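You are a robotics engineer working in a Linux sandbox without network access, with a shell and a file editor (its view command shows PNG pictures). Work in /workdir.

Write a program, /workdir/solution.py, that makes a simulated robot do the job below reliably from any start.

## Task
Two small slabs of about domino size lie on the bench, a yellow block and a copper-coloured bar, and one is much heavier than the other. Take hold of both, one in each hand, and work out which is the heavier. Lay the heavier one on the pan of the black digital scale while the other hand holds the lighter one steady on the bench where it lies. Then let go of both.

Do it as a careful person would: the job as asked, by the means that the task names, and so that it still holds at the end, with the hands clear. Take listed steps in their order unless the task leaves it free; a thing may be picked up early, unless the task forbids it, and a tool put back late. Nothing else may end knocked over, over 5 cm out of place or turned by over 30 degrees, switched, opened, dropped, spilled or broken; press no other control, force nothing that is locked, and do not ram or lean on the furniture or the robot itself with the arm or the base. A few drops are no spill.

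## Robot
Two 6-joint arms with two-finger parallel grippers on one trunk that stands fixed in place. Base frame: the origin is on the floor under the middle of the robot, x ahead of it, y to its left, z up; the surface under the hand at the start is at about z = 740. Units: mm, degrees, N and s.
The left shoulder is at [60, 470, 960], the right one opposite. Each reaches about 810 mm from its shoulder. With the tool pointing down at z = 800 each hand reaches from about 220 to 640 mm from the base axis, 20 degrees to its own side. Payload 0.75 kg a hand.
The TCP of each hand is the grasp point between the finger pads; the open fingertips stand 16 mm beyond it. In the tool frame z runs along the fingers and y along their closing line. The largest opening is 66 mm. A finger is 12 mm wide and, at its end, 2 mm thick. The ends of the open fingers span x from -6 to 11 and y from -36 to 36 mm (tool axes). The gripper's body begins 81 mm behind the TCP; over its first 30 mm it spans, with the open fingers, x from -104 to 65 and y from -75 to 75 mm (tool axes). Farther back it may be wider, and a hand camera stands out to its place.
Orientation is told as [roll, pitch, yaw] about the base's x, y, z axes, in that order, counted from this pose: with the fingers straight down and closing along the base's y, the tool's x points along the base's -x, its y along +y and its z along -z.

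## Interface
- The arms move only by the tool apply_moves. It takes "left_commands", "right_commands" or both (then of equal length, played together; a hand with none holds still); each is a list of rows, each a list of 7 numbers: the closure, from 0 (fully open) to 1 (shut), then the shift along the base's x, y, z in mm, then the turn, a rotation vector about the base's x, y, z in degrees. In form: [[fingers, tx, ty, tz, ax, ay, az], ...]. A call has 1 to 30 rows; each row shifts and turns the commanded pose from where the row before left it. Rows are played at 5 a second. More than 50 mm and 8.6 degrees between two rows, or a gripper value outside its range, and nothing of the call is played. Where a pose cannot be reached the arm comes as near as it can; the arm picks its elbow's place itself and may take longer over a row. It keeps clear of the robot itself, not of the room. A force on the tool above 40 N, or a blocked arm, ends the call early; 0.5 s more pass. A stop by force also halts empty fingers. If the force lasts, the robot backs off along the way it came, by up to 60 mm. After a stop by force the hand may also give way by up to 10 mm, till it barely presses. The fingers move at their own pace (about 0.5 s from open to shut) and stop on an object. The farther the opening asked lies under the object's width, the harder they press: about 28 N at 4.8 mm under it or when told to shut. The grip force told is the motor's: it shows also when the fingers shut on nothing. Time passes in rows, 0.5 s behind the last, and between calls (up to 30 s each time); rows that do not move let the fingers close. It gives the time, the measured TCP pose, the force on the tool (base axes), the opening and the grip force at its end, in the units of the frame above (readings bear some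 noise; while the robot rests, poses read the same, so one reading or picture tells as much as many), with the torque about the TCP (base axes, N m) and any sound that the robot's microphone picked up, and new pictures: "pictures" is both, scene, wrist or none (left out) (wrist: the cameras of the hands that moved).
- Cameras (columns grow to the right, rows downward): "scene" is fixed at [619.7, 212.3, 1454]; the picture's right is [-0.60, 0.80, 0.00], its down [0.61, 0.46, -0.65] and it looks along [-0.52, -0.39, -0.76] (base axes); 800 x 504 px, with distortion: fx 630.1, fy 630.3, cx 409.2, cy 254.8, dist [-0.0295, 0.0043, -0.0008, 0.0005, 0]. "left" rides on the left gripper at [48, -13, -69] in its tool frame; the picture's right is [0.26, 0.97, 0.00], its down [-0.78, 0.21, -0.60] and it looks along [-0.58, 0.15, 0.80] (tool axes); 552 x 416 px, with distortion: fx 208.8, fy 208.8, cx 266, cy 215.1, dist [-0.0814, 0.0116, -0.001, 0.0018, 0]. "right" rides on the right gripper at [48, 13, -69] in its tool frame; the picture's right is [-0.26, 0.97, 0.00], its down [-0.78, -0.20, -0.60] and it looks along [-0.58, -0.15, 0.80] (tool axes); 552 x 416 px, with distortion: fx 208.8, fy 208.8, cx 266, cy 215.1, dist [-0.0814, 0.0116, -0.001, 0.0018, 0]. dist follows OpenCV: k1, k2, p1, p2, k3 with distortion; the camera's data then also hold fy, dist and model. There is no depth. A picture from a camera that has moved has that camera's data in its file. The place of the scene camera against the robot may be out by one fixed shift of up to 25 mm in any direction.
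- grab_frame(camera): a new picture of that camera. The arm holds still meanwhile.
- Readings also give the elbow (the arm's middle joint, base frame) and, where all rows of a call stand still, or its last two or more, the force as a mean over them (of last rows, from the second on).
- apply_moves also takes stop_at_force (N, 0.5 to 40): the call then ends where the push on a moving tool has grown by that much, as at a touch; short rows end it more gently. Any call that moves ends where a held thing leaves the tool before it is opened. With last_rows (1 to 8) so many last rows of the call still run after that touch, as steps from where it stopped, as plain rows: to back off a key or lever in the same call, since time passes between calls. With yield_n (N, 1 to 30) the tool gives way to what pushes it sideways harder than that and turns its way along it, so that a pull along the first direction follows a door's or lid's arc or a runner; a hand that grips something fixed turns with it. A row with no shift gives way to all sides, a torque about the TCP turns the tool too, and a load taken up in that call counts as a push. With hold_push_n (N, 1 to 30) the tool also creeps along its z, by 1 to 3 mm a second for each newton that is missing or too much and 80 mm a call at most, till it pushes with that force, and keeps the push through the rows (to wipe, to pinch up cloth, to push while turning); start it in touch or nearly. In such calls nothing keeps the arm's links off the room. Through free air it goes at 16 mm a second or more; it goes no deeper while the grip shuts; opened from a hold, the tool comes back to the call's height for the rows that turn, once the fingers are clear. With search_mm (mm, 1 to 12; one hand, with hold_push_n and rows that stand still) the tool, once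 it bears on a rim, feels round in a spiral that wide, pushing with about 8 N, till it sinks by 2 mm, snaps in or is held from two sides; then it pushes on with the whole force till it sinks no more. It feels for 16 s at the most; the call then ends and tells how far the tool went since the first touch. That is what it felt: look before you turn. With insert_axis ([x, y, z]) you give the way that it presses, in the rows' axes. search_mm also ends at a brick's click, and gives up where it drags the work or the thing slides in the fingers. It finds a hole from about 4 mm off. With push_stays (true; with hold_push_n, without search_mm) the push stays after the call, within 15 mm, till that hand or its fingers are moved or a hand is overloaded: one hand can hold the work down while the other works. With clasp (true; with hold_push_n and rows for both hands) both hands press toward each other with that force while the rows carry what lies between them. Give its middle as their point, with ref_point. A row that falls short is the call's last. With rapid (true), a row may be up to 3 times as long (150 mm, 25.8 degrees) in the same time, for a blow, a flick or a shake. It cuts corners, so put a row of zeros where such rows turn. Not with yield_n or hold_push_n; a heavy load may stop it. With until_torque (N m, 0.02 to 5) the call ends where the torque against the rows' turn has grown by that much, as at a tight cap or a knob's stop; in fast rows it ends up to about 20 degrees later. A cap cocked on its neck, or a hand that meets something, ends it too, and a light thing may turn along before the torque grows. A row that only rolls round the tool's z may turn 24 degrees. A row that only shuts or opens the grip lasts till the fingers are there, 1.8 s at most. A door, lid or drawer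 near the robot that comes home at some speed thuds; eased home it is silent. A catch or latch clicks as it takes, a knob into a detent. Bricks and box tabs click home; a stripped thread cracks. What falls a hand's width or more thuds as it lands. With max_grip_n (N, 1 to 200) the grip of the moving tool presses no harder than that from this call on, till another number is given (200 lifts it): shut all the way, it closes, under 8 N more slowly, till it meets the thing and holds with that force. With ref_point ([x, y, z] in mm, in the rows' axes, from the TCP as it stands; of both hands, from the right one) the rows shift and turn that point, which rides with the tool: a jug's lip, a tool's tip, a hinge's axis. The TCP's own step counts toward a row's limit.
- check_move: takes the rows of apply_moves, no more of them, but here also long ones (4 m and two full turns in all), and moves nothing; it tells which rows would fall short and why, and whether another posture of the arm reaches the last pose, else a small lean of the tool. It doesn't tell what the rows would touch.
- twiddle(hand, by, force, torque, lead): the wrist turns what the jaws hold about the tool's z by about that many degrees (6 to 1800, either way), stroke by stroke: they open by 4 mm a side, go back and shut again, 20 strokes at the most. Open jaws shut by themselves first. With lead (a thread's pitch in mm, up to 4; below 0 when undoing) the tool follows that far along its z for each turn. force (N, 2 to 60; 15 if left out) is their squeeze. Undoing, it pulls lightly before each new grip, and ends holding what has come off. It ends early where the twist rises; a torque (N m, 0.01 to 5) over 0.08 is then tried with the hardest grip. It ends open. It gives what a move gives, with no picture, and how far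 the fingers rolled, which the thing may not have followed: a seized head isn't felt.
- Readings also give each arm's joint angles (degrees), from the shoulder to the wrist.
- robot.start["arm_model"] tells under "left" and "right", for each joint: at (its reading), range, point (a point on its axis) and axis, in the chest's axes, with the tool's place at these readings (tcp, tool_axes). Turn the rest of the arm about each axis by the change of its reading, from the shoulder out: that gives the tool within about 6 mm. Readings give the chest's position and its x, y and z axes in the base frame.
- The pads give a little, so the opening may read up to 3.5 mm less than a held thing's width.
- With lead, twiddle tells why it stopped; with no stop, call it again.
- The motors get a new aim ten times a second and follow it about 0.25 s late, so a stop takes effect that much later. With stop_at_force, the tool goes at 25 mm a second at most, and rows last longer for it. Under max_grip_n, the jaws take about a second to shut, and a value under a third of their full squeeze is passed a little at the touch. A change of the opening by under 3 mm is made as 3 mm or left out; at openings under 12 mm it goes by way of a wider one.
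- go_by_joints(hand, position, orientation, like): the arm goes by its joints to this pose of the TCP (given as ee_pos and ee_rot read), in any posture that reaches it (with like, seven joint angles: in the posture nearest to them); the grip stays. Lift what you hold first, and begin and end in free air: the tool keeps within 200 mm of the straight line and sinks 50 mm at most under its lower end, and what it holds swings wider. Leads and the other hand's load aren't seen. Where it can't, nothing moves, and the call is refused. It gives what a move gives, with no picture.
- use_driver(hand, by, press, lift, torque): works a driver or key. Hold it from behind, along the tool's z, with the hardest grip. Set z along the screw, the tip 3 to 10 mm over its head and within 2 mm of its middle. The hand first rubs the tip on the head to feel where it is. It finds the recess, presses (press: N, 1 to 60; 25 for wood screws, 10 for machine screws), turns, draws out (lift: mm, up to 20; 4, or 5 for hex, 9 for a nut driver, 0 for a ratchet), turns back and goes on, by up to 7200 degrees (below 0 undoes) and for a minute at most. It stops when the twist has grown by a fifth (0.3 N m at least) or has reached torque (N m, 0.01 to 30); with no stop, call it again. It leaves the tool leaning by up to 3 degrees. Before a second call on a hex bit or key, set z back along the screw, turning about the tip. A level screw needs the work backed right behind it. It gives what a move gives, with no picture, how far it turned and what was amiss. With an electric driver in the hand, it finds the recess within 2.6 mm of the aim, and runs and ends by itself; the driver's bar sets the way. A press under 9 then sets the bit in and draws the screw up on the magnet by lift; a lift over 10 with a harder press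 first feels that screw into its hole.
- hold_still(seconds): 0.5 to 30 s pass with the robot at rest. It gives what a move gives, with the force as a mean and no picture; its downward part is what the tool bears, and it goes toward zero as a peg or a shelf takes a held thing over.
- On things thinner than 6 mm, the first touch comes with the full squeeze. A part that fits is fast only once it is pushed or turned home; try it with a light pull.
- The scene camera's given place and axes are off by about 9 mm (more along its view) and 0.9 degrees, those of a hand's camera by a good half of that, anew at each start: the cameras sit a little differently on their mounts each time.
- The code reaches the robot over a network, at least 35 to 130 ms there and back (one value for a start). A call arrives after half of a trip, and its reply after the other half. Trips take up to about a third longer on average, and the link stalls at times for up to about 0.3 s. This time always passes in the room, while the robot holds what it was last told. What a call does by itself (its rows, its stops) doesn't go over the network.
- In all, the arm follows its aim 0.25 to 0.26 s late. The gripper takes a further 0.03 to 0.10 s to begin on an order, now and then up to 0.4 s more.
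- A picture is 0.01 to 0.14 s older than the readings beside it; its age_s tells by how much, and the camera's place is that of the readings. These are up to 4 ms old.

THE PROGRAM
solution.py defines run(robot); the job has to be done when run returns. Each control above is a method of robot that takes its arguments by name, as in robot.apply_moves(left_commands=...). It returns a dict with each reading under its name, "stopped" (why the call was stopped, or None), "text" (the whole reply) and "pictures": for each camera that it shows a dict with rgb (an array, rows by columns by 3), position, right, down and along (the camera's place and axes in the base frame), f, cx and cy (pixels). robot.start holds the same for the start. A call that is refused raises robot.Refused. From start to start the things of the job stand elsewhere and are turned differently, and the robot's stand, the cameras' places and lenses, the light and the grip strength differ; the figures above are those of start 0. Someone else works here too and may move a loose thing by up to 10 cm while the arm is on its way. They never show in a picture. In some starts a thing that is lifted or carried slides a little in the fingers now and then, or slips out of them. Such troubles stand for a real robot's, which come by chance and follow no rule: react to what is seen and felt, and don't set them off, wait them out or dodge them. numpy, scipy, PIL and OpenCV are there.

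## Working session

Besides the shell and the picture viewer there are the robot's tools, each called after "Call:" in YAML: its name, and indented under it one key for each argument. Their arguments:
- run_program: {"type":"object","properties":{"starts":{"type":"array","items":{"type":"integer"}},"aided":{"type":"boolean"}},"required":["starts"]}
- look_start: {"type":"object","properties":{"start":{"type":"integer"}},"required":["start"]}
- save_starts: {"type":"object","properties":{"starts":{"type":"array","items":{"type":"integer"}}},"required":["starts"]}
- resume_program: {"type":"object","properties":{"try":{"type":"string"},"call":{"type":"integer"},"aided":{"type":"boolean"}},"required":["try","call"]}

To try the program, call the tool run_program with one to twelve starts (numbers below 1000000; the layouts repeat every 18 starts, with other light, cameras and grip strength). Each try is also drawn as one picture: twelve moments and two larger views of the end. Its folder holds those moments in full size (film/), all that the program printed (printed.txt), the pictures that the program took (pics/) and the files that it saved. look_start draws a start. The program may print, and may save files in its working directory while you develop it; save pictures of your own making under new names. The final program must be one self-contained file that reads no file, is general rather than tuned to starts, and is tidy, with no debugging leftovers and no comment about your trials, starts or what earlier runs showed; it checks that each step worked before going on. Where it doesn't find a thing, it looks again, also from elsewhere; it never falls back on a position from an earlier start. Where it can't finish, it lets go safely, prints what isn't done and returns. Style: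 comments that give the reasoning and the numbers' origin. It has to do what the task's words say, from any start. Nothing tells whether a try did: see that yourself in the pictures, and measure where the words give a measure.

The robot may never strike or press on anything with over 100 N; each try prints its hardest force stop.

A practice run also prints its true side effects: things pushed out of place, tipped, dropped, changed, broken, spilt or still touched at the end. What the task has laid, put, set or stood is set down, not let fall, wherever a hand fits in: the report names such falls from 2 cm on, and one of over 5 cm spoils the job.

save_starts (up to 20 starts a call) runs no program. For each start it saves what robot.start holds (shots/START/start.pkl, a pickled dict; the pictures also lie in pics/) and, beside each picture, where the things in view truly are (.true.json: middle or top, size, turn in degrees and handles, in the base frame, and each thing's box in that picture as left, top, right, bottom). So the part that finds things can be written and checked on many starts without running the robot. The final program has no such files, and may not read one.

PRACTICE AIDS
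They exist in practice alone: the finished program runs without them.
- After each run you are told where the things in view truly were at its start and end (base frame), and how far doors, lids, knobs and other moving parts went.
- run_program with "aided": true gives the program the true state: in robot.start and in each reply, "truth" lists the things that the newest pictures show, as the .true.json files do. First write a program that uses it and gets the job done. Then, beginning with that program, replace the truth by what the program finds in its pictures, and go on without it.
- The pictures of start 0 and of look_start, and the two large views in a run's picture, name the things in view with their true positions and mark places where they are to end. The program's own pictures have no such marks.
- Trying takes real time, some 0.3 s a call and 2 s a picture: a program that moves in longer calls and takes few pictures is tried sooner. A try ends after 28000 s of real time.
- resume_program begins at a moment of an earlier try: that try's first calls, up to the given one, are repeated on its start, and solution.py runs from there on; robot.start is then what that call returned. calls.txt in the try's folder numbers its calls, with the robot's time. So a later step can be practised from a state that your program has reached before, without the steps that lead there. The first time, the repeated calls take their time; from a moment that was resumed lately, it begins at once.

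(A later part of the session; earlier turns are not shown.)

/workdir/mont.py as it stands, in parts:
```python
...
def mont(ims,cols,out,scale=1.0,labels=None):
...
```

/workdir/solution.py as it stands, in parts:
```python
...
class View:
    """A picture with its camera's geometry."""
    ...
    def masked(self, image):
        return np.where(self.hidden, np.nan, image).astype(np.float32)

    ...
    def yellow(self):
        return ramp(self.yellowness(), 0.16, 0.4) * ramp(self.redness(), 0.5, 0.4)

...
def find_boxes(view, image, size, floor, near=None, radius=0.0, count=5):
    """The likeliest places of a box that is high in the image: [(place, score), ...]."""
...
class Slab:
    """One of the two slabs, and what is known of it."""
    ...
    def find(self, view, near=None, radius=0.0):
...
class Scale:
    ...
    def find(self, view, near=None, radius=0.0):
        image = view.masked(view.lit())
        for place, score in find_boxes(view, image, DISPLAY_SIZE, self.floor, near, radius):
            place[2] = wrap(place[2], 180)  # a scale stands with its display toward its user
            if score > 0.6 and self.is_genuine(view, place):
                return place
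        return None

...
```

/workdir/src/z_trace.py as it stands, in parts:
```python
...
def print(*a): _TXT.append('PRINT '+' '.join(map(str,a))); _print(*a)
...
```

Call:
run_program:
  starts: [409,410,411,412,413,414,415,416,417]

```text
start 409: the program ran to its end; ended at 244 s after 234 calls; force stops 0; side effects: none; picture: runs/023_start409/film.png
truly, at the start (base frame, mm): beeswax block middle [430.0, 243.0, 747.0], turned -41.0 degrees; copper ingot middle [467.0, -184.0, 744.0], turned -77.0 degrees; kitchen scale pan top [459.0, 0.0, 758.0], turned -90.0 degrees; kitchen scale tare button middle [355.0, -55.0, 759.0], slid to -0.0 (shut 0.0, open 2.0); kitchen scale middle [441.0, 0.0, 749.0], turned -90.0 degrees
truly, at the end (base frame, mm): beeswax block middle [429.0, 243.0, 747.0], turned -41.0 degrees; copper ingot middle [459.0, -23.0, 762.0], turned 52.0 degrees; kitchen scale pan top [459.0, 0.0, 758.0], turned -90.0 degrees; kitchen scale tare button middle [355.0, -55.0, 759.0], slid to -0.0 (shut 0.0, open 2.0); desk lamp middle [660.0, 490.0, 968.0], turned 90.0 degrees; kitchen scale middle [441.0, 0.0, 749.0], turned -90.0 degrees
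truly, parts that move: kitchen scale tare button slides from 0 (shut) to 2 (open) mm: -0 at the start, -0 to -0 on the way, -0 at the end; desk lamp switch slides from 0 (shut) to 2 (open) mm: -0 at the start, -0 to -0 on the way, -0 at the end
hefted: copper bar 0.47 N, yellow block 0.00 N
done: the copper bar lies on the scale

start 410: the program ran to its end; ended at 281 s after 297 calls; force stops 0; side effects: none; picture: runs/023_start410/film.png
truly, at the start (base frame, mm): beeswax block middle [294.0, 127.0, 747.0], turned 107.0 degrees; copper ingot middle [292.0, -260.0, 744.0], turned -61.0 degrees; kitchen scale pan top [408.0, -34.0, 758.0], turned -90.0 degrees; kitchen scale tare button middle [304.0, -89.0, 759.0], slid to -0.0 (shut 0.0, open 2.0); kitchen scale middle [390.0, -34.0, 749.0], turned -90.0 degrees; water bottle middle [588.0, -393.0, 899.0], turned 90.0 degrees; long plastic wrapper middle [605.0, -213.0, 743.0], its own corners [[644.0, -363.0, 746.0], [588.0, -60.0, 740.0], [563.0, -64.0, 742.0], [619.0, -366.0, 740.0]], 100% lying open; brass filigree ornament middle [647.0, -190.0, 749.0], turned 82.0 degrees; flat file middle [678.0, -336.0, 748.0], turned 90.0 degrees; red and yellow snack bag middle [663.0, -31.0, 753.0]; borax bag middle [729.0, -176.0, 745.0]; desk lamp middle [609.0, 456.0, 968.0], turned 90.0 degrees
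truly, at the end (base frame, mm): beeswax block middle [292.0, 127.0, 747.0], turned 106.0 degrees; copper ingot middle [420.0, -28.0, 762.0], turned 77.0 degrees; kitchen scale pan top [408.0, -34.0, 758.0], turned -90.0 degrees; desk lamp middle [609.0, 456.0, 968.0], turned 90.0 degrees; water bottle middle [588.0, -393.0, 899.0], turned 90.0 degrees; kitchen scale tare button middle [304.0, -89.0, 759.0], slid to -0.0 (shut 0.0, open 2.0); kitchen scale middle [390.0, -34.0, 749.0], turned -90.0 degrees; long plastic wrapper middle [605.0, -213.0, 743.0], its own corners [[644.0, -363.0, 746.0], [588.0, -60.0, 740.0], [563.0, -64.0, 742.0], [619.0, -366.0, 740.0]], 100% lying open
truly, parts that move: kitchen scale tare button slides from 0 (shut) to 2 (open) mm: -0 at the start, -0 to -0 on the way, -0 at the end; desk lamp switch slides from 0 (shut) to 2 (open) mm: -0 at the start, -0 to -0 on the way, -0 at the end
hefted: copper bar 0.70 N, yellow block 0.29 N
copper bar: the right hand lost what it held
done: the copper bar lies on the scale

start 411: the program ran to its end; ended at 316 s after 296 calls; force stops 0; side effects: none; picture: runs/023_start411/film.png
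truly, at the start (base frame, mm): beeswax block middle [377.0, 123.0, 747.0], turned 114.0 degrees; copper ingot middle [396.0, -262.0, 744.0], turned -25.0 degrees; kitchen scale pan top [481.0, -50.0, 758.0], turned -90.0 degrees; kitchen scale tare button middle [377.0, -105.0, 759.0], slid to -0.0 (shut 0.0, open 2.0); kitchen scale middle [463.0, -50.0, 749.0], turned -90.0 degrees; water bottle middle [738.0, -443.0, 899.0], turned 90.0 degrees; long plastic wrapper middle [755.0, -263.0, 743.0], its own corners [[794.0, -413.0, 746.0], [738.0, -110.0, 740.0], [713.0, -114.0, 742.0], [769.0, -416.0, 740.0]], 100% lying open; brass filigree ornament middle [797.0, -240.0, 749.0], turned 82.0 degrees; flat file middle [828.0, -386.0, 748.0], turned 90.0 degrees
truly, at the end (base frame, mm): beeswax block middle [378.0, 121.0, 747.0], turned 113.0 degrees; copper ingot middle [489.0, -71.0, 762.0], turned 41.0 degrees; kitchen scale pan top [481.0, -50.0, 758.0], turned -90.0 degrees; kitchen scale tare button middle [377.0, -105.0, 759.0], slid to -0.0 (shut 0.0, open 2.0); desk lamp middle [682.0, 440.0, 968.0], turned 90.0 degrees; kitchen scale middle [463.0, -50.0, 749.0], turned -90.0 degrees
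truly, parts that move: kitchen scale tare button slides from 0 (shut) to 2 (open) mm: -0 at the start, -0 to -0 on the way, -0 at the end; desk lamp switch slides from 0 (shut) to 2 (open) mm: -0 at the start, -0 to -0 on the way, -0 at the end
hefted: copper bar 0.68 N, yellow block 0.40 N
done: the copper bar lies on the scale

start 412: the program ran to its end; ended at 222 s after 233 calls; force stops 0; side effects: none; picture: runs/023_start412/film.png
truly, at the start (base frame, mm): beeswax block middle [283.0, 129.0, 747.0], turned 41.0 degrees; copper ingot middle [324.0, -113.0, 744.0], turned 30.0 degrees; kitchen scale pan top [458.0, 55.0, 758.0], turned -90.0 degrees; kitchen scale tare button middle [354.0, 0.0, 759.0], slid to -0.0 (shut 0.0, open 2.0); kitchen scale middle [440.0, 55.0, 749.0], turned -90.0 degrees; water bottle middle [638.0, -393.0, 899.0], turned 90.0 degrees; long plastic wrapper middle [655.0, -213.0, 743.0], its own corners [[694.0, -362.0, 746.0], [638.0, -59.0, 740.0], [613.0, -63.0, 742.0], [670.0, -366.0, 740.0]], 100% lying open; lid middle [638.0, -393.0, 1053.0], turned 90.0 degrees; desk lamp middle [659.0, 545.0, 968.0], turned 90.0 degrees; brass filigree ornament middle [697.0, -190.0, 749.0], turned 82.0 degrees; steel parts cup middle [770.0, 375.0, 758.0], turned 90.0 degrees; desk lamp switch middle [587.0, 592.0, 762.0], slid to -0.0 (shut 0.0, open 2.0); red and yellow snack bag middle [713.0, -31.0, 753.0]; flat file middle [728.0, -336.0, 748.0], turned 90.0 degrees
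truly, at the end (base frame, mm): beeswax block middle [281.0, 131.0, 747.0], turned 42.0 degrees; copper ingot middle [432.0, 33.0, 762.0], turned 70.0 degrees; kitchen scale pan top [458.0, 55.0, 758.0], turned -90.0 degrees; lid middle [638.0, -393.0, 1053.0], turned 90.0 degrees; water bottle middle [638.0, -393.0, 899.0], turned 90.0 degrees; kitchen scale middle [440.0, 55.0, 749.0], turned -90.0 degrees; kitchen scale tare button middle [354.0, 0.0, 759.0], slid to -0.0 (shut 0.0, open 2.0); desk lamp middle [659.0, 545.0, 968.0], turned 90.0 degrees
truly, parts that move: kitchen scale tare button slides from 0 (shut) to 2 (open) mm: -0 at the start, -0 to -0 on the way, -0 at the end; desk lamp switch slides from 0 (shut) to 2 (open) mm: -0 at the start, -0 to -0 on the way, -0 at the end
hefted: copper bar 0.57 N, yellow block 0.09 N
done: the copper bar lies on the scale

start 413: the program ran to its end; ended at 325 s after 329 calls; force stops 0; side effects: none; picture: runs/023_start413/film.png
truly, at the start (base frame, mm): beeswax block middle [359.0, 209.0, 747.0], turned 180.0 degrees; copper ingot middle [334.0, -232.0, 744.0], turned -77.0 degrees; kitchen scale pan top [414.0, -50.0, 758.0], turned -90.0 degrees; kitchen scale tare button middle [310.0, -105.0, 759.0], slid to -0.0 (shut 0.0, open 2.0); kitchen scale middle [396.0, -50.0, 749.0], turned -90.0 degrees; desk lamp middle [615.0, 440.0, 968.0], turned 90.0 degrees; long plastic wrapper middle [755.0, -263.0, 743.0], its own corners [[794.0, -412.0, 746.0], [738.0, -109.0, 740.0], [713.0, -113.0, 742.0], [770.0, -416.0, 740.0]], 100% lying open
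truly, at the end (base frame, mm): beeswax block middle [358.0, 209.0, 747.0], turned -179.0 degrees; copper ingot middle [421.0, -45.0, 762.0], turned 63.0 degrees; kitchen scale pan top [414.0, -50.0, 758.0], turned -90.0 degrees; desk lamp middle [615.0, 440.0, 968.0], turned 90.0 degrees; kitchen scale tare button middle [310.0, -105.0, 759.0], slid to -0.0 (shut 0.0, open 2.0); desk lamp switch middle [543.0, 487.0, 762.0], slid to -0.0 (shut 0.0, open 2.0); kitchen scale middle [396.0, -50.0, 749.0], turned -90.0 degrees
truly, parts that move: kitchen scale tare button slides from 0 (shut) to 2 (open) mm: -0 at the start, -0 to -0 on the way, -0 at the end; desk lamp switch slides from 0 (shut) to 2 (open) mm: -0 at the start, -0 to -0 on the way, -0 at the end
copper bar: it does not lie between the fingers
hefted: copper bar 0.49 N, yellow block 0.13 N
done: the copper bar lies on the scale

start 414: the program ran to its end; ended at 234 s after 242 calls; force stops 0; side effects: none; picture: runs/023_start414/film.png
truly, at the start (base frame, mm): beeswax block middle [348.0, 80.0, 747.0], turned -139.0 degrees; copper ingot middle [275.0, -339.0, 744.0], turned 16.0 degrees; kitchen scale pan top [408.0, -106.0, 758.0], turned -90.0 degrees; lid middle [588.0, -443.0, 1053.0], turned 90.0 degrees; water bottle middle [588.0, -443.0, 899.0], turned 90.0 degrees; kitchen scale middle [390.0, -106.0, 749.0], turned -90.0 degrees; kitchen scale tare button middle [304.0, -161.0, 759.0], slid to -0.0 (shut 0.0, open 2.0); red and yellow snack bag middle [663.0, -81.0, 753.0]; long plastic wrapper middle [605.0, -263.0, 743.0], its own corners [[644.0, -413.0, 746.0], [588.0, -110.0, 740.0], [563.0, -114.0, 742.0], [619.0, -416.0, 740.0]], 100%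 lying open; black pin vice middle [670.0, -479.0, 752.0], turned 90.0 degrees; flat file middle [678.0, -386.0, 748.0], turned 90.0 degrees; brass filigree ornament middle [647.0, -240.0, 749.0], turned 82.0 degrees; striped tissue pack middle [743.0, -9.0, 768.0]; desk lamp middle [609.0, 384.0, 968.0], turned 90.0 degrees; part stripped red wire middle [744.0, -436.0, 742.0], turned 90.0 degrees; thick copper wire middle [751.0, -408.0, 742.0], turned 90.0 degrees
truly, at the end (base frame, mm): beeswax block middle [350.0, 79.0, 747.0], turned -138.0 degrees; copper ingot middle [409.0, -102.0, 762.0], turned -60.0 degrees; kitchen scale pan top [408.0, -106.0, 758.0], turned -90.0 degrees; kitchen scale tare button middle [304.0, -161.0, 759.0], slid to -0.0 (shut 0.0, open 2.0); desk lamp middle [609.0, 384.0, 968.0], turned 90.0 degrees; lid middle [588.0, -443.0, 1053.0], turned 90.0 degrees; water bottle middle [588.0, -443.0, 899.0], turned 90.0 degrees; desk lamp switch middle [537.0, 431.0, 762.0], slid to -0.0 (shut 0.0, open 2.0); kitchen scale middle [390.0, -106.0, 749.0], turned -90.0 degrees; long plastic wrapper middle [605.0, -263.0, 743.0], its own corners [[644.0, -413.0, 746.0], [588.0, -110.0, 740.0], [563.0, -114.0, 742.0], [619.0, -416.0, 740.0]], 100% lying open; brass filigree ornament middle [647.0, -240.0, 749.0], turned 82.0 degrees
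truly, parts that move: kitchen scale tare button slides from 0 (shut) to 2 (open) mm: -0 at the start, -0 to -0 on the way, -0 at the end; desk lamp switch slides from 0 (shut) to 2 (open) mm: -0 at the start, -0 to -0 on the way, -0 at the end
hefted: copper bar 0.54 N, yellow block 0.08 N
done: the copper bar lies on the scale

start 415: the program ran to its end; ended at 319 s after 308 calls; force stops 0; side effects: beeswax was pushed out of place; picture: runs/023_start415/film.png
truly, at the start (base frame, mm): beeswax block middle [243.0, 238.0, 747.0], turned 45.0 degrees; copper ingot middle [246.0, -234.0, 744.0], turned 3.0 degrees; kitchen scale pan top [408.0, 35.0, 758.0], turned -90.0 degrees; kitchen scale tare button middle [304.0, -20.0, 759.0], slid to -0.0 (shut 0.0, open 2.0); kitchen scale middle [390.0, 35.0, 749.0], turned -90.0 degrees; desk lamp middle [609.0, 525.0, 968.0], turned 90.0 degrees; long plastic wrapper middle [605.0, -213.0, 743.0], its own corners [[644.0, -363.0, 746.0], [588.0, -60.0, 740.0], [563.0, -64.0, 742.0], [619.0, -366.0, 740.0]], 100% lying open; water bottle middle [588.0, -393.0, 899.0], turned 90.0 degrees; steel parts cup middle [720.0, 355.0, 758.0], turned 90.0 degrees; brass filigree ornament middle [647.0, -190.0, 749.0], turned 82.0 degrees; red and yellow snack bag middle [663.0, -31.0, 753.0]; striped tissue pack middle [743.0, 41.0, 768.0]
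truly, at the end (base frame, mm): beeswax block middle [236.0, 158.0, 747.0], turned 46.0 degrees; copper ingot middle [408.0, 41.0, 762.0], turned -110.0 degrees; kitchen scale pan top [408.0, 35.0, 758.0], turned -90.0 degrees; lid middle [588.0, -393.0, 1053.0], turned 90.0 degrees; water bottle middle [588.0, -393.0, 899.0], turned 90.0 degrees; desk lamp middle [609.0, 525.0, 968.0], turned 90.0 degrees; kitchen scale tare button middle [304.0, -20.0, 759.0], slid to -0.0 (shut 0.0, open 2.0); kitchen scale middle [390.0, 35.0, 749.0], turned -90.0 degrees; long plastic wrapper middle [605.0, -213.0, 743.0], its own corners [[644.0, -363.0, 746.0], [588.0, -60.0, 740.0], [563.0, -64.0, 742.0], [619.0, -366.0, 740.0]], 100% lying open
truly, parts that move: kitchen scale tare button slides from 0 (shut) to 2 (open) mm: -0 at the start, -0 to -0 on the way, -0 at the end
yellow block: the left hand does not get to [ 217.  181.  770. -128.   25.]
hefted: copper bar 0.87 N, yellow block 0.32 N
done: the copper bar lies on the scale

start 416: the program ran to its end; ended at 267 s after 262 calls; force stops 0; side effects: none; picture: runs/023_start416/film.png
truly, at the start (base frame, mm): beeswax block middle [315.0, 163.0, 747.0], turned 71.0 degrees; copper ingot middle [406.0, -228.0, 744.0], turned 2.0 degrees; kitchen scale pan top [433.0, -100.0, 758.0], turned -90.0 degrees; kitchen scale tare button middle [329.0, -155.0, 759.0], slid to -0.0 (shut 0.0, open 2.0); kitchen scale middle [415.0, -100.0, 749.0], turned -90.0 degrees; long plastic wrapper middle [705.0, -313.0, 743.0], its own corners [[744.0, -463.0, 746.0], [688.0, -160.0, 740.0], [663.0, -164.0, 742.0], [719.0, -466.0, 740.0]], 100% lying open; water bottle middle [688.0, -493.0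, 899.0], turned 90.0 degrees; brass filigree ornament middle [747.0, -290.0, 749.0], turned 82.0 degrees; desk lamp middle [634.0, 390.0, 968.0], turned 90.0 degrees; red and yellow snack bag middle [763.0, -131.0, 753.0]
truly, at the end (base frame, mm): beeswax block middle [314.0, 163.0, 747.0], turned 70.0 degrees; copper ingot middle [433.0, -100.0, 762.0], turned -57.0 degrees; kitchen scale pan top [433.0, -100.0, 758.0], turned -90.0 degrees; kitchen scale tare button middle [329.0, -155.0, 759.0], slid to -0.0 (shut 0.0, open 2.0); kitchen scale middle [415.0, -100.0, 749.0], turned -90.0 degrees; lid middle [688.0, -493.0, 1053.0], turned 90.0 degrees; water bottle middle [688.0, -493.0, 899.0], turned 90.0 degrees
truly, parts that move: kitchen scale tare button slides from 0 (shut) to 2 (open) mm: -0 at the start, -0 to -0 on the way, -0 at the end; desk lamp switch slides from 0 (shut) to 2 (open) mm: -0 at the start, -0 to -0 on the way, -0 at the end
hefted: copper bar 0.58 N, yellow block 0.25 N
done: the copper bar lies on the scale

start 417: the program ran to its end; ended at 523 s after 525 calls; force stops 0; side effects: none; picture: runs/023_start417/film.png
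truly, at the start (base frame, mm): beeswax block middle [353.0, 304.0, 747.0], turned 68.0 degrees; copper ingot middle [372.0, -92.0, 744.0], turned 163.0 degrees; kitchen scale pan top [458.0, 31.0, 758.0], turned -90.0 degrees; kitchen scale tare button middle [354.0, -24.0, 759.0], slid to -0.0 (shut 0.0, open 2.0); kitchen scale middle [440.0, 31.0, 749.0], turned -90.0 degrees; desk lamp middle [659.0, 521.0, 968.0], turned 90.0 degrees
truly, at the end (base frame, mm): beeswax block middle [350.0, 306.0, 747.0], turned 66.0 degrees; copper ingot middle [457.0, 12.0, 762.0], turned -126.0 degrees; kitchen scale pan top [458.0, 31.0, 758.0], turned -90.0 degrees; lid middle [638.0, -393.0, 1053.0], turned 90.0 degrees; water bottle middle [638.0, -393.0, 899.0], turned 90.0 degrees; kitchen scale tare button middle [354.0, -24.0, 759.0], slid to -0.0 (shut 0.0, open 2.0); kitchen scale middle [440.0, 31.0, 749.0], turned -90.0 degrees
truly, parts that move: kitchen scale tare button slides from 0 (shut) to 2 (open) mm: -0 at the start, -0 to -0 on the way, -0 at the end; desk lamp switch slides from 0 (shut) to 2 (open) mm: -0 at the start, -0 to -0 on the way, -0 at the end
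hefted: copper bar 0.47 N, yellow block 0.50 N
hefted: copper bar 0.55 N, yellow block 0.20 N
done: the copper bar lies on the scale
```

View /workdir/runs/022_start306/film.png

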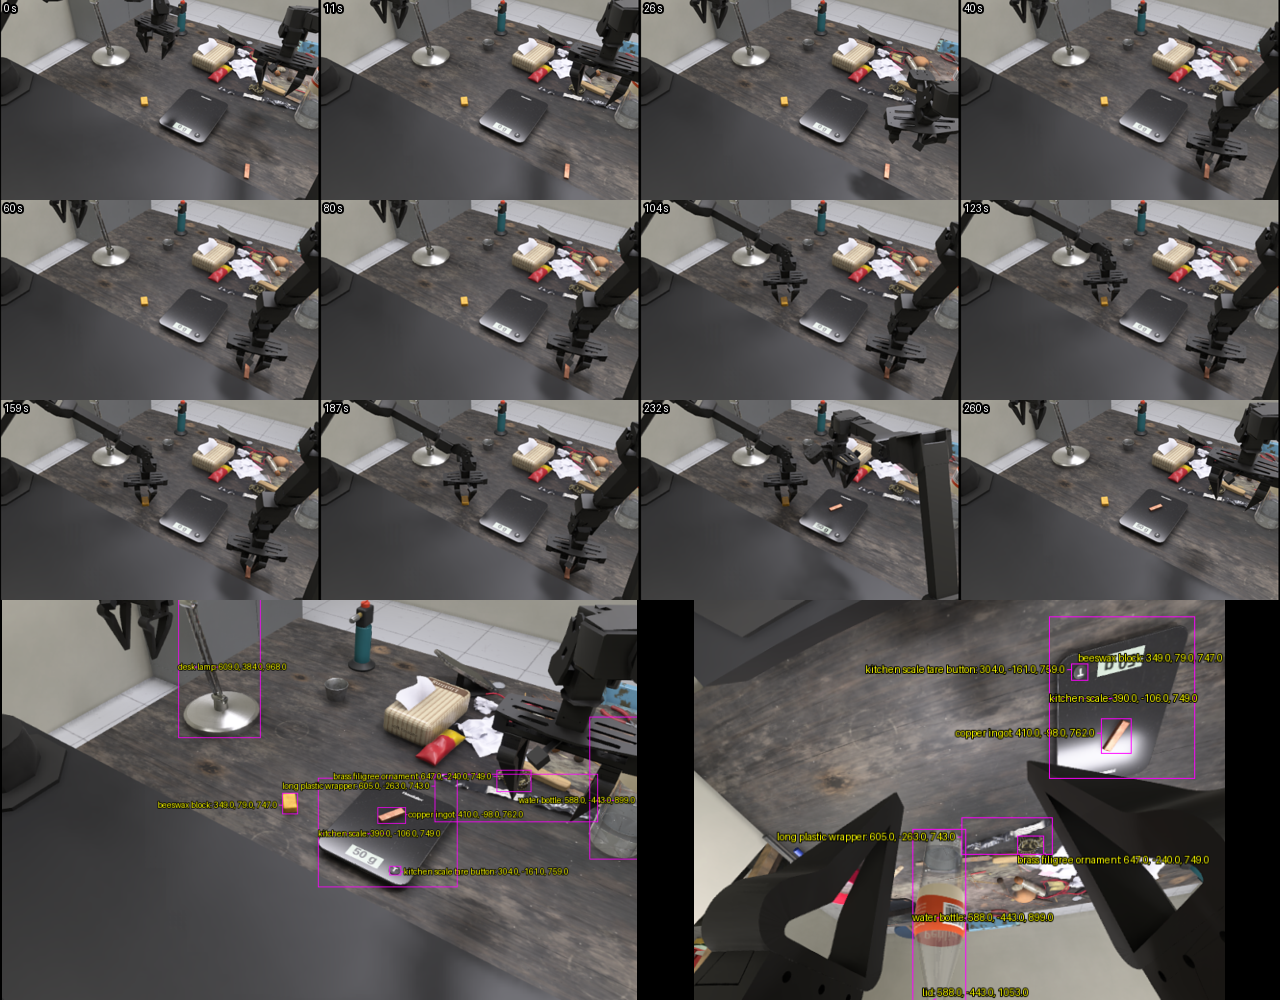

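View /workdir/runs/022_start408/film.png

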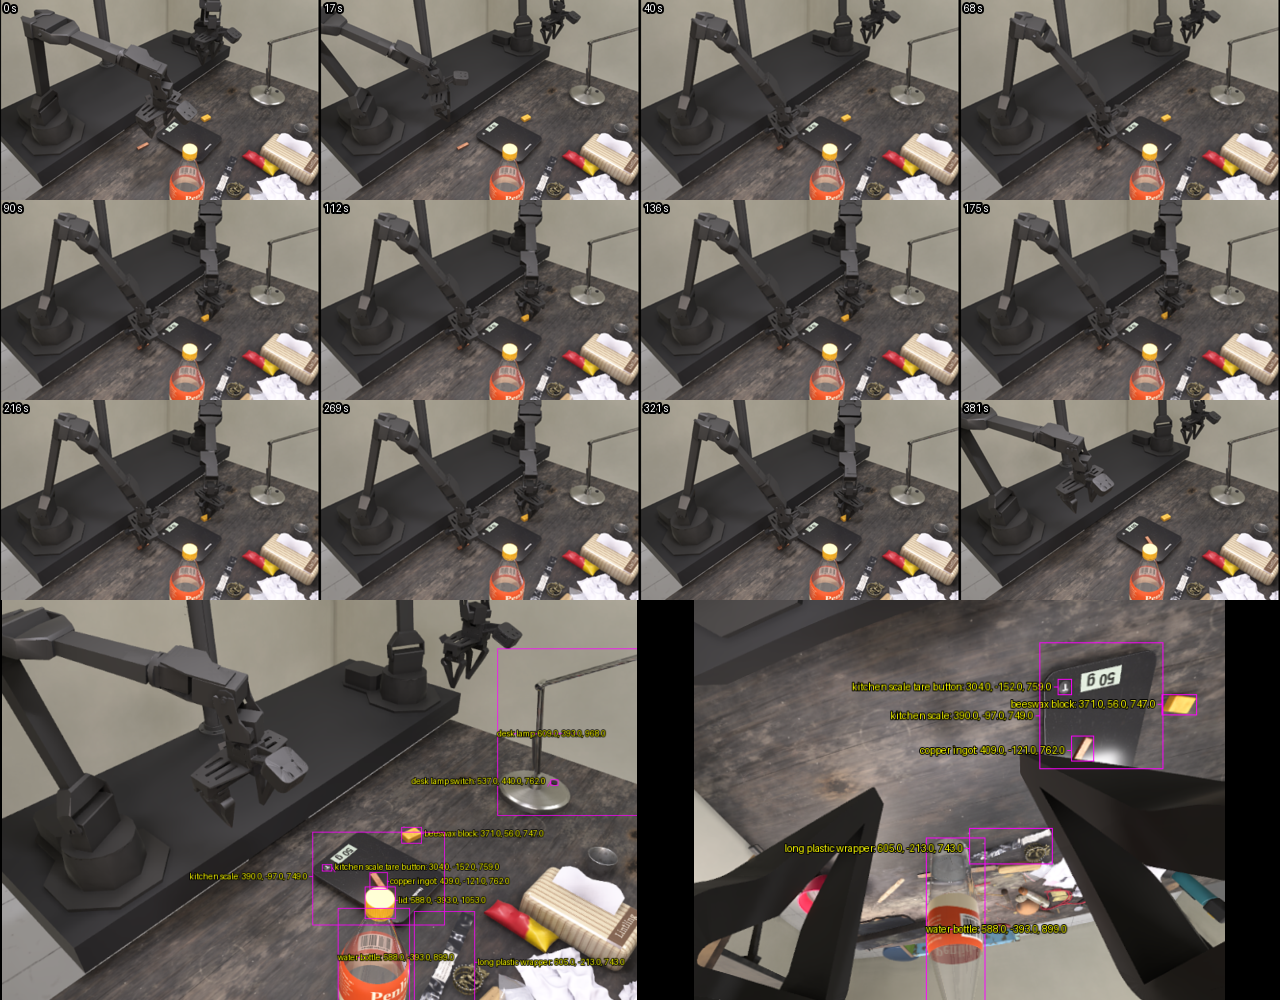

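View /workdir/runs/023_start415/film.png

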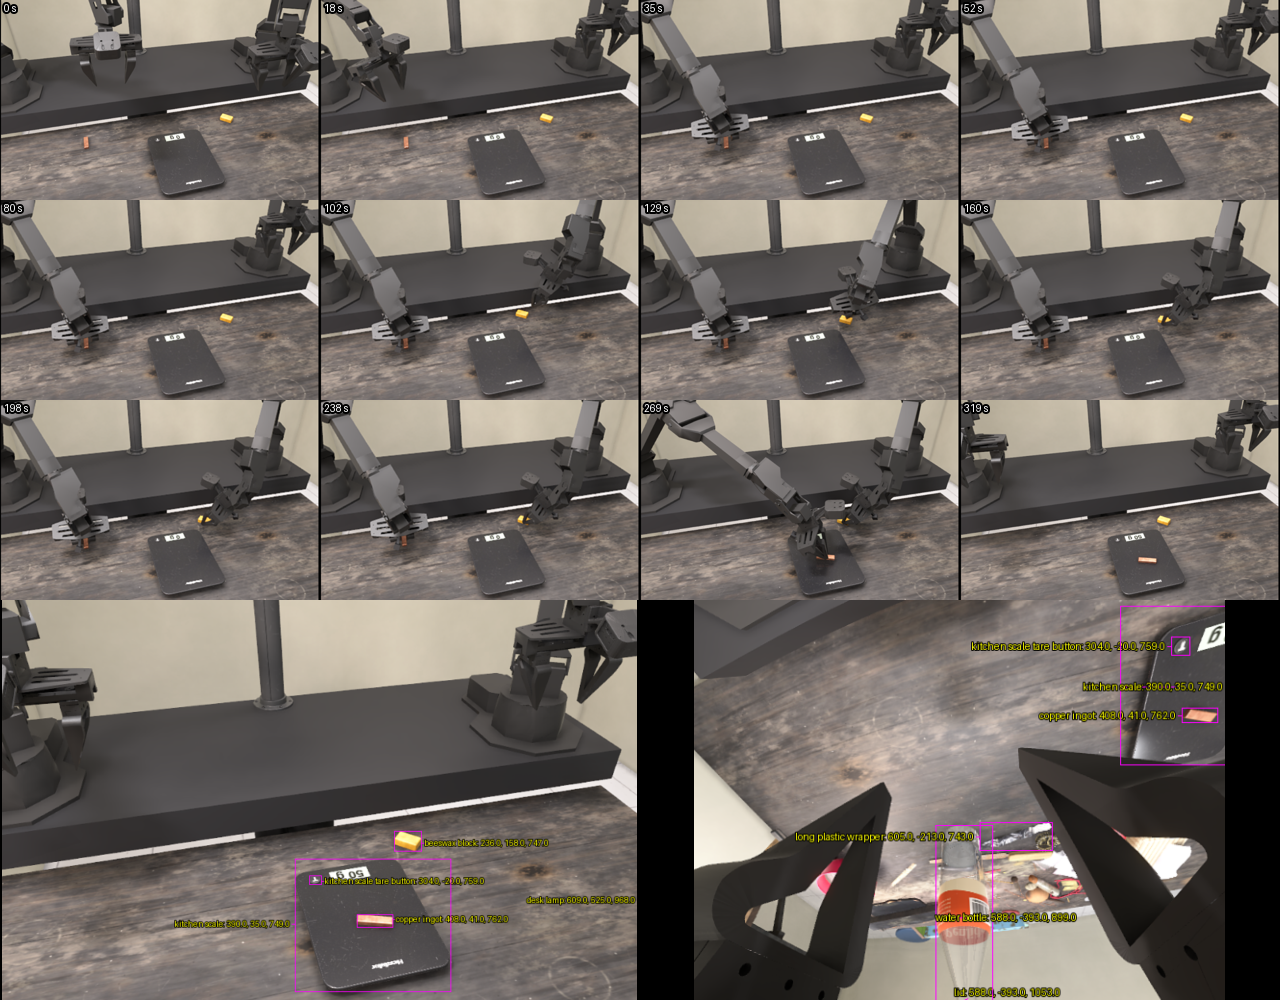

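```bash
cd /workdir && ls runs/023_start415/pics | grep png | tr '\n' ' '; echo; grep -n "" runs/023_start415/calls.txt | sed -n 75,135p | cut -c1-220; cat mont.py | head -30
```

```text
000_left.png 000_right.png 000_scene.png 003_left.png 007_right.png 008_scene.png 010_right.png 013_right.png 020_right.png 021_scene.png 023_right.png 026_right.png 028_right.png 064_right.png 092_right.png 095_left.png 096_scene.png 098_left.png 100_left.png 104_left.png 122_left.png 126_left.png 128_left.png 130_left.png 161_left.png 164_left.png 167_left.png 169_left.png 203_left.png 227_left.png 277_scene.png 291_scene.png 320_right.png 323_right.png 326_right.png 340_left.png 
75:75 78.0 s apply_moves
76:76 78.8 s apply_moves
77:77 79.6 s apply_moves
78:78 80.4 s apply_moves
79:79 80.5 s grab_frame
80:80 82.0 s apply_moves
81:81 84.2 s apply_moves
82:82 84.3 s grab_frame
83:83 84.5 s grab_frame
84:84 87.0 s apply_moves
85:85 87.1 s grab_frame
86:86 89.1 s apply_moves
87:87 89.2 s grab_frame
88:88 90.3 s apply_moves
89:89 91.1 s apply_moves
90:90 91.2 s grab_frame
91:91 92.4 s apply_moves
92:92 93.2 s apply_moves
93:93 94.0 s apply_moves
94:94 94.8 s apply_moves
95:95 95.7 s apply_moves
96:96 96.5 s apply_moves
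97:97 97.3 s apply_moves
98:98 98.1 s apply_moves
99:99 98.9 s apply_moves
100:100 99.7 s apply_moves
101:101 100.7 s apply_moves
102:102 101.5 s apply_moves
103:103 102.7 s apply_moves
104:104 103.9 s apply_moves
105:105 105.9 s apply_moves
106:106 106.0 s grab_frame
107:107 109.5 s apply_moves
108:108 110.3 s apply_moves
109:109 110.4 s grab_frame
110:110 111.4 s apply_moves
111:111 111.5 s grab_frame
112:112 112.4 s apply_moves
113:113 112.5 s grab_frame
114:114 114.2 s apply_moves
115:115 115.2 s apply_moves
116:116 116.0 s apply_moves
117:117 116.8 s apply_moves
118:118 117.6 s apply_moves
119:119 118.4 s apply_moves
120:120 119.2 s apply_moves
121:121 120.0 s apply_moves
122:122 120.8 s apply_moves
123:123 121.6 s apply_moves
124:124 122.4 s apply_moves
125:125 123.2 s apply_moves
126:126 124.0 s apply_moves
127:127 126.2 s apply_moves
128:128 127.0 s apply_moves
129:129 127.8 s apply_moves
130:130 128.6 s apply_moves
131:131 129.4 s apply_moves
132:132 130.4 s apply_moves
133:133 131.9 s apply_moves
134:134 132.9 s apply_moves
135:135 133.7 s apply_moves
import sys,cv2,numpy as np
def mont(ims,cols,out,scale=1.0,labels=None):
    ims=[cv2.resize(i,None,fx=scale,fy=scale,interpolation=cv2.INTER_AREA if scale<1 else cv2.INTER_CUBIC) if scale!=1 else i.copy() for i in ims]
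    h=max(i.shape[0] for i in ims);w=max(i.shape[1] for i in ims)
    rows=(len(ims)+cols-1)//cols
    M=np.zeros((rows*h,cols*w,3),np.uint8)
    for k,i in enumerate(ims):
        if labels: cv2.putText(i,str(labels[k]),(4,16),0,0.55,(0,255,0),2)
        M[k//cols*h:k//cols*h+i.shape[0],k%cols*w:k%cols*w+i.shape[1]]=i
    cv2.imwrite(out,M)
```

```bash
cd /workdir && cat runs/023_start415/pics/095_left.json | head -c 700; echo; python - <<'E'
import cv2,json,numpy as np,sys
from mont import mont
import solution as S
d='runs/023_start415/pics/'
ns='021_scene 095_left 096_scene 098_left 100_left 104_left 122_left 126_left 128_left 130_left 161_left 164_left 277_scene'.split()
for n in ns:
    p=json.load(open(d+n+'.json')); 
    p['rgb']=cv2.imread(d+n+'.png')[...,::-1]
    if 'f' not in p: p['f']=p['fx']
    b=S.Slab('b',S.BLOCK_SIZE,S.View.yellow)
    try: print(n,np.round(p['position']),b.find(S.View(p),np.array([230,200,0.]),120))
    except Exception as e: print(n,e,list(p))
mont([cv2.resize(cv2.imread(d+n+'.png'),(552,416)) for n in ns[1:10]],3,'m415.png',0.85,ns[1:10])
E
```

```text
{"position": [192.8, 308.1, 971.3], "right": [0.5491, 0.8325, -0.073], "down": [0.547, -0.292, 0.7846], "along": [0.6318, -0.4708, -0.6157], "f": 208.8, "cx": 266.0, "cy": 215.1, "fy": 208.8, "dist": [-0.0814, 0.0116, -0.001, 0.0018, 0], "model": "radial", "age_s": 0.047}
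021_scene [ 889. -125. 1290.] [262.0755     247.25725     46.72664219]
095_left [193. 308. 971.] None
096_scene [ 889. -125. 1290.] [262.08235562 247.23209313  46.569375  ]
098_left [265. 390. 955.] [249.72775    245.27290687  46.30661094]
100_left [297. 305. 899.] [248.59565688 241.40434312  46.26085781]
104_left [292. 298. 852.] [204.7169875  169.27290687  49.93088906]
122_left [199. 270. 971.] [196.10065687 151.27225     50.        ]
126_left [278. 164. 916.] [204.50434312 157.0497375   51.13815625]
128_left [274. 171. 869.] [203.72775    159.13209313  51.08351719]
130_left [273. 174. 844.] [203.25460562 159.89934313  50.88651406]
161_left [175. 227. 972.] None
164_left [276. 219. 889.] None
277_scene [ 889. -125. 1290.] None
```

View /workdir/m415.png

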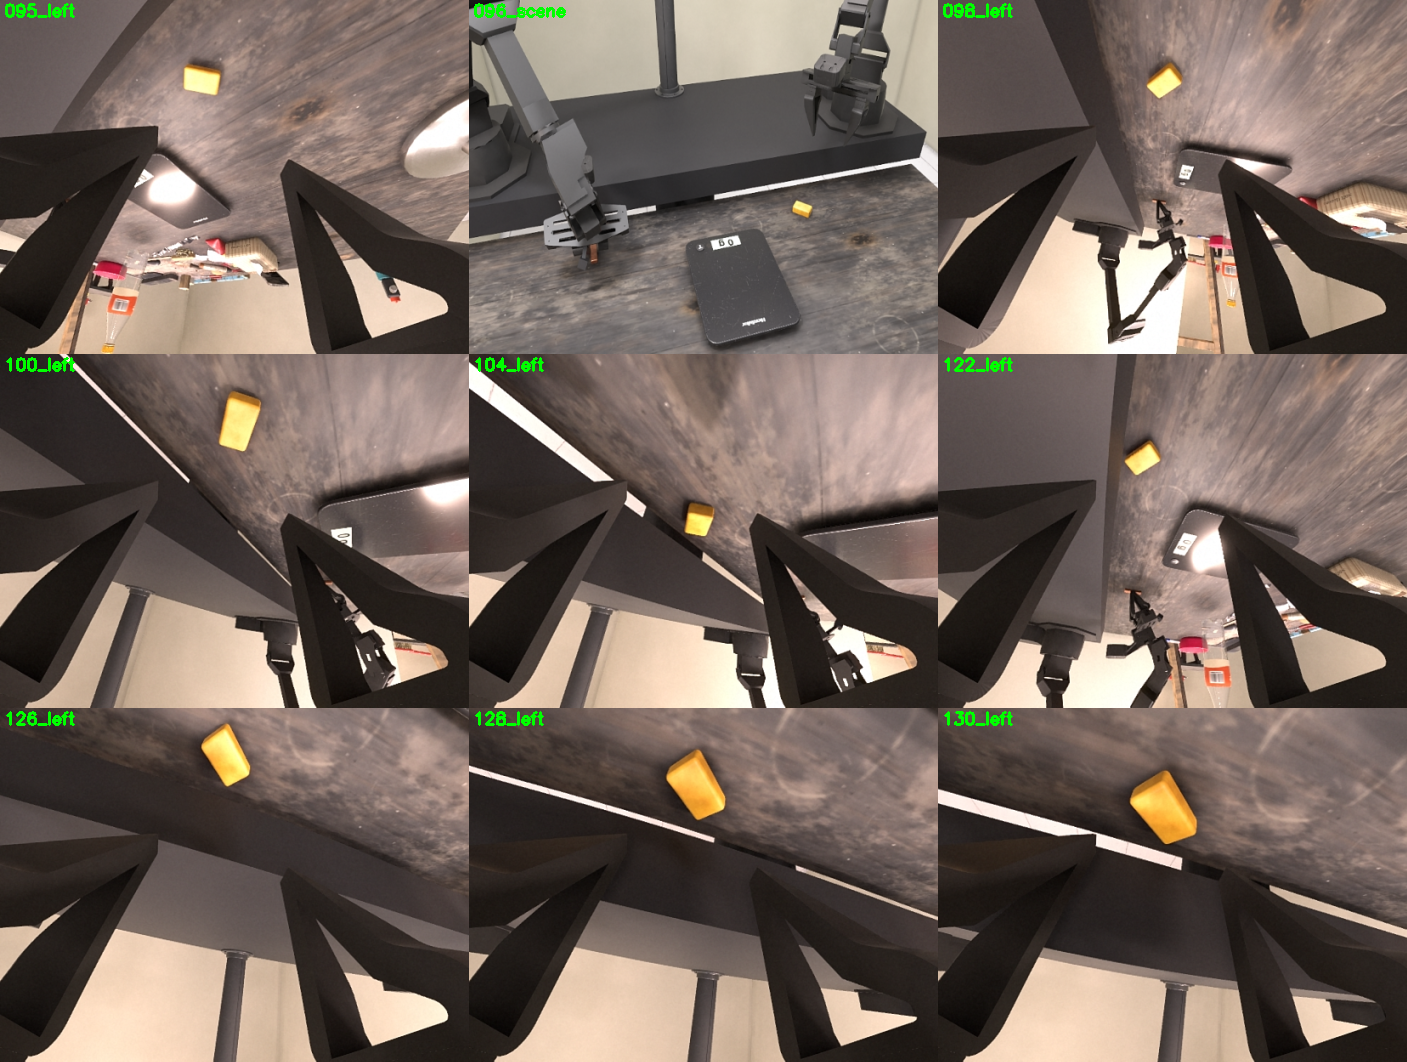

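```bash
cd /workdir && ls runs/023_start415/film; python - <<'E'
import cv2,json,numpy as np,glob
import solution as S
d='runs/023_start415/'
p=json.load(open(d+'pics/000_scene.json'))
for f in sorted(glob.glob(d+'film/*')):
    im=cv2.imread(f)
    if im is None: continue
    if im.shape[:2]!=(504,800): print(f,im.shape); im=cv2.resize(im,(800,504))
    p['rgb']=im[...,::-1]
    v=S.View(p); r=S.find_boxes(v,v.masked(v.yellow()),S.BLOCK_SIZE,740,np.array([230,200,0.]),120)
    print(f,[(np.round(a,1).tolist(),round(float(b),2)) for a,b in r[:1]])
E
grep -rl "pushed" runs/*/*.txt | head
```

```text
00_0s.png
01_18s.png
02_35s.png
03_52s.png
04_80s.png
05_102s.png
06_129s.png
07_160s.png
08_198s.png
09_238s.png
10_269s.png
11_319s.png
runs/023_start415/film/00_0s.png (400, 640, 3)
runs/023_start415/film/00_0s.png [([261.4, 244.7, 47.0], 0.77)]
runs/023_start415/film/01_18s.png (400, 640, 3)
runs/023_start415/film/01_18s.png [([261.0, 244.7, 46.8], 0.8)]
runs/023_start415/film/02_35s.png (400, 640, 3)
runs/023_start415/film/02_35s.png [([261.1, 244.7, 47.2], 0.82)]
runs/023_start415/film/03_52s.png (400, 640, 3)
runs/023_start415/film/03_52s.png [([261.1, 244.7, 47.2], 0.81)]
runs/023_start415/film/04_80s.png (400, 640, 3)
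runs/023_start415/film/04_80s.png [([261.1, 244.7, 47.2], 0.81)]
runs/023_start415/film/05_102s.png (400, 640, 3)
runs/023_start415/film/05_102s.png [([218.0, 172.0, 49.7], 0.91)]
runs/023_start415/film/06_129s.png (400, 640, 3)
runs/023_start415/film/06_129s.png [([253.2, 173.4, 51.8], 0.81)]
runs/023_start415/film/07_160s.png (400, 640, 3)
runs/023_start415/film/07_160s.png [([247.7, 167.1, 74.5], 0.39)]
runs/023_start415/film/08_198s.png (400, 640, 3)
runs/023_start415/film/08_198s.png [([248.8, 166.9, 70.8], 0.37)]
runs/023_start415/film/09_238s.png (400, 640, 3)
runs/023_start415/film/09_238s.png [([255.0, 157.1, 143.1], 0.34)]
runs/023_start415/film/10_269s.png (400, 640, 3)
runs/023_start415/film/10_269s.png [([250.1, 164.0, 70.0], 0.34)]
runs/023_start415/film/11_319s.png (400, 640, 3)
runs/023_start415/film/11_319s.png [([255.4, 164.8, 53.4], 0.71)]
runs/017_start324/printed.txt
runs/017_start324/trace.txt
runs/017_start331/printed.txt
runs/017_start331/trace.txt
runs/017_start336/printed.txt
runs/017_start336/trace.txt
runs/017_start338/printed.txt
runs/017_start338/trace.txt
runs/018_start324/printed.txt
runs/018_start324/trace.txt
```

```bash
cd /workdir && cat t_moved2.py | head -50; python - <<'E'
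import glob,re,numpy as np
J=[]
for f in glob.glob('runs/*/trace.txt'):
    for l in open(f):
        m=re.match(r'\s*find\((bar|block),v,\[([^\]]*)\],45.00\) = \[([^\]]*)\]',l)
        if m:
            a=np.array(eval(m[2]));b=np.array(eval(m[3]));J.append((np.linalg.norm(a[:2]-b[:2]),f.split('/')[1],m[1]))
J.sort(reverse=True)
d=np.array([j[0] for j in J]);print(len(d),np.percentile(d,[50,90,95,99]))
for j in J[:25]: print(round(j[0],1),j[1],j[2])
E
```

```text
from t_moved import *
o=pickle.load(open('moved.pkl','rb'))
for s,which,place,res,c,b in o:
    if not res.startswith('fail'): continue
    r=Rb();r.start=pickle.load(open(f'shots/{s}/start.pkl','rb'));T=truth(s)
    j=Job(r);L,R=j.hands
    for h in j.hands: setp(j,h,np.r_[PARK*[1,h.sign,1],0,0])
    for sl,n,h in((j.block,'beeswax block',L),(j.bar,'copper ingot',R)): sl.place=np.r_[T[n]['centre'][:2],T[n]['yaw']];sl.hand=h
    j.scale.place=np.r_[T['kitchen scale pan']['top'][:2],0]-[104,0,0]
    sl=getattr(j,which); sl.place=place
    g=j.plan_grip(sl); w=j.ways_down(sl,range(0,360,15))
    lo=j.lookout(sl.hand,np.r_[place[:2],740],160,0)
    print(s,which,place,'grip',g,'| draw',w and ('%.1f'%cheapest(w)[0],cheapest(w)[1]),'look',lo)
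1354 [ 2.15870331  8.34092245 11.96047575 37.91509106]
56.9 017_start324 bar
56.1 013_start261 block
56.1 011_start245 bar
52.6 020_start364 bar
52.2 011_start242 bar
52.0 020_start373 bar
51.8 021_start352 bar
51.2 013_start255 bar
49.9 011_start246 bar
49.3 012_start248 bar
46.9 011_start240 bar
46.7 013_start254 bar
44.9 019_start370 block
41.9 010_start222 block
34.3 012_start248 bar
32.2 019_start356 bar
31.7 013_start261 block
31.5 020_start366 bar
30.9 010_start222 bar
30.6 019_start356 bar
29.6 019_start356 bar
28.9 020_start366 bar
24.8 010_start222 block
22.3 012_start248 bar
21.3 021_start352 bar
```

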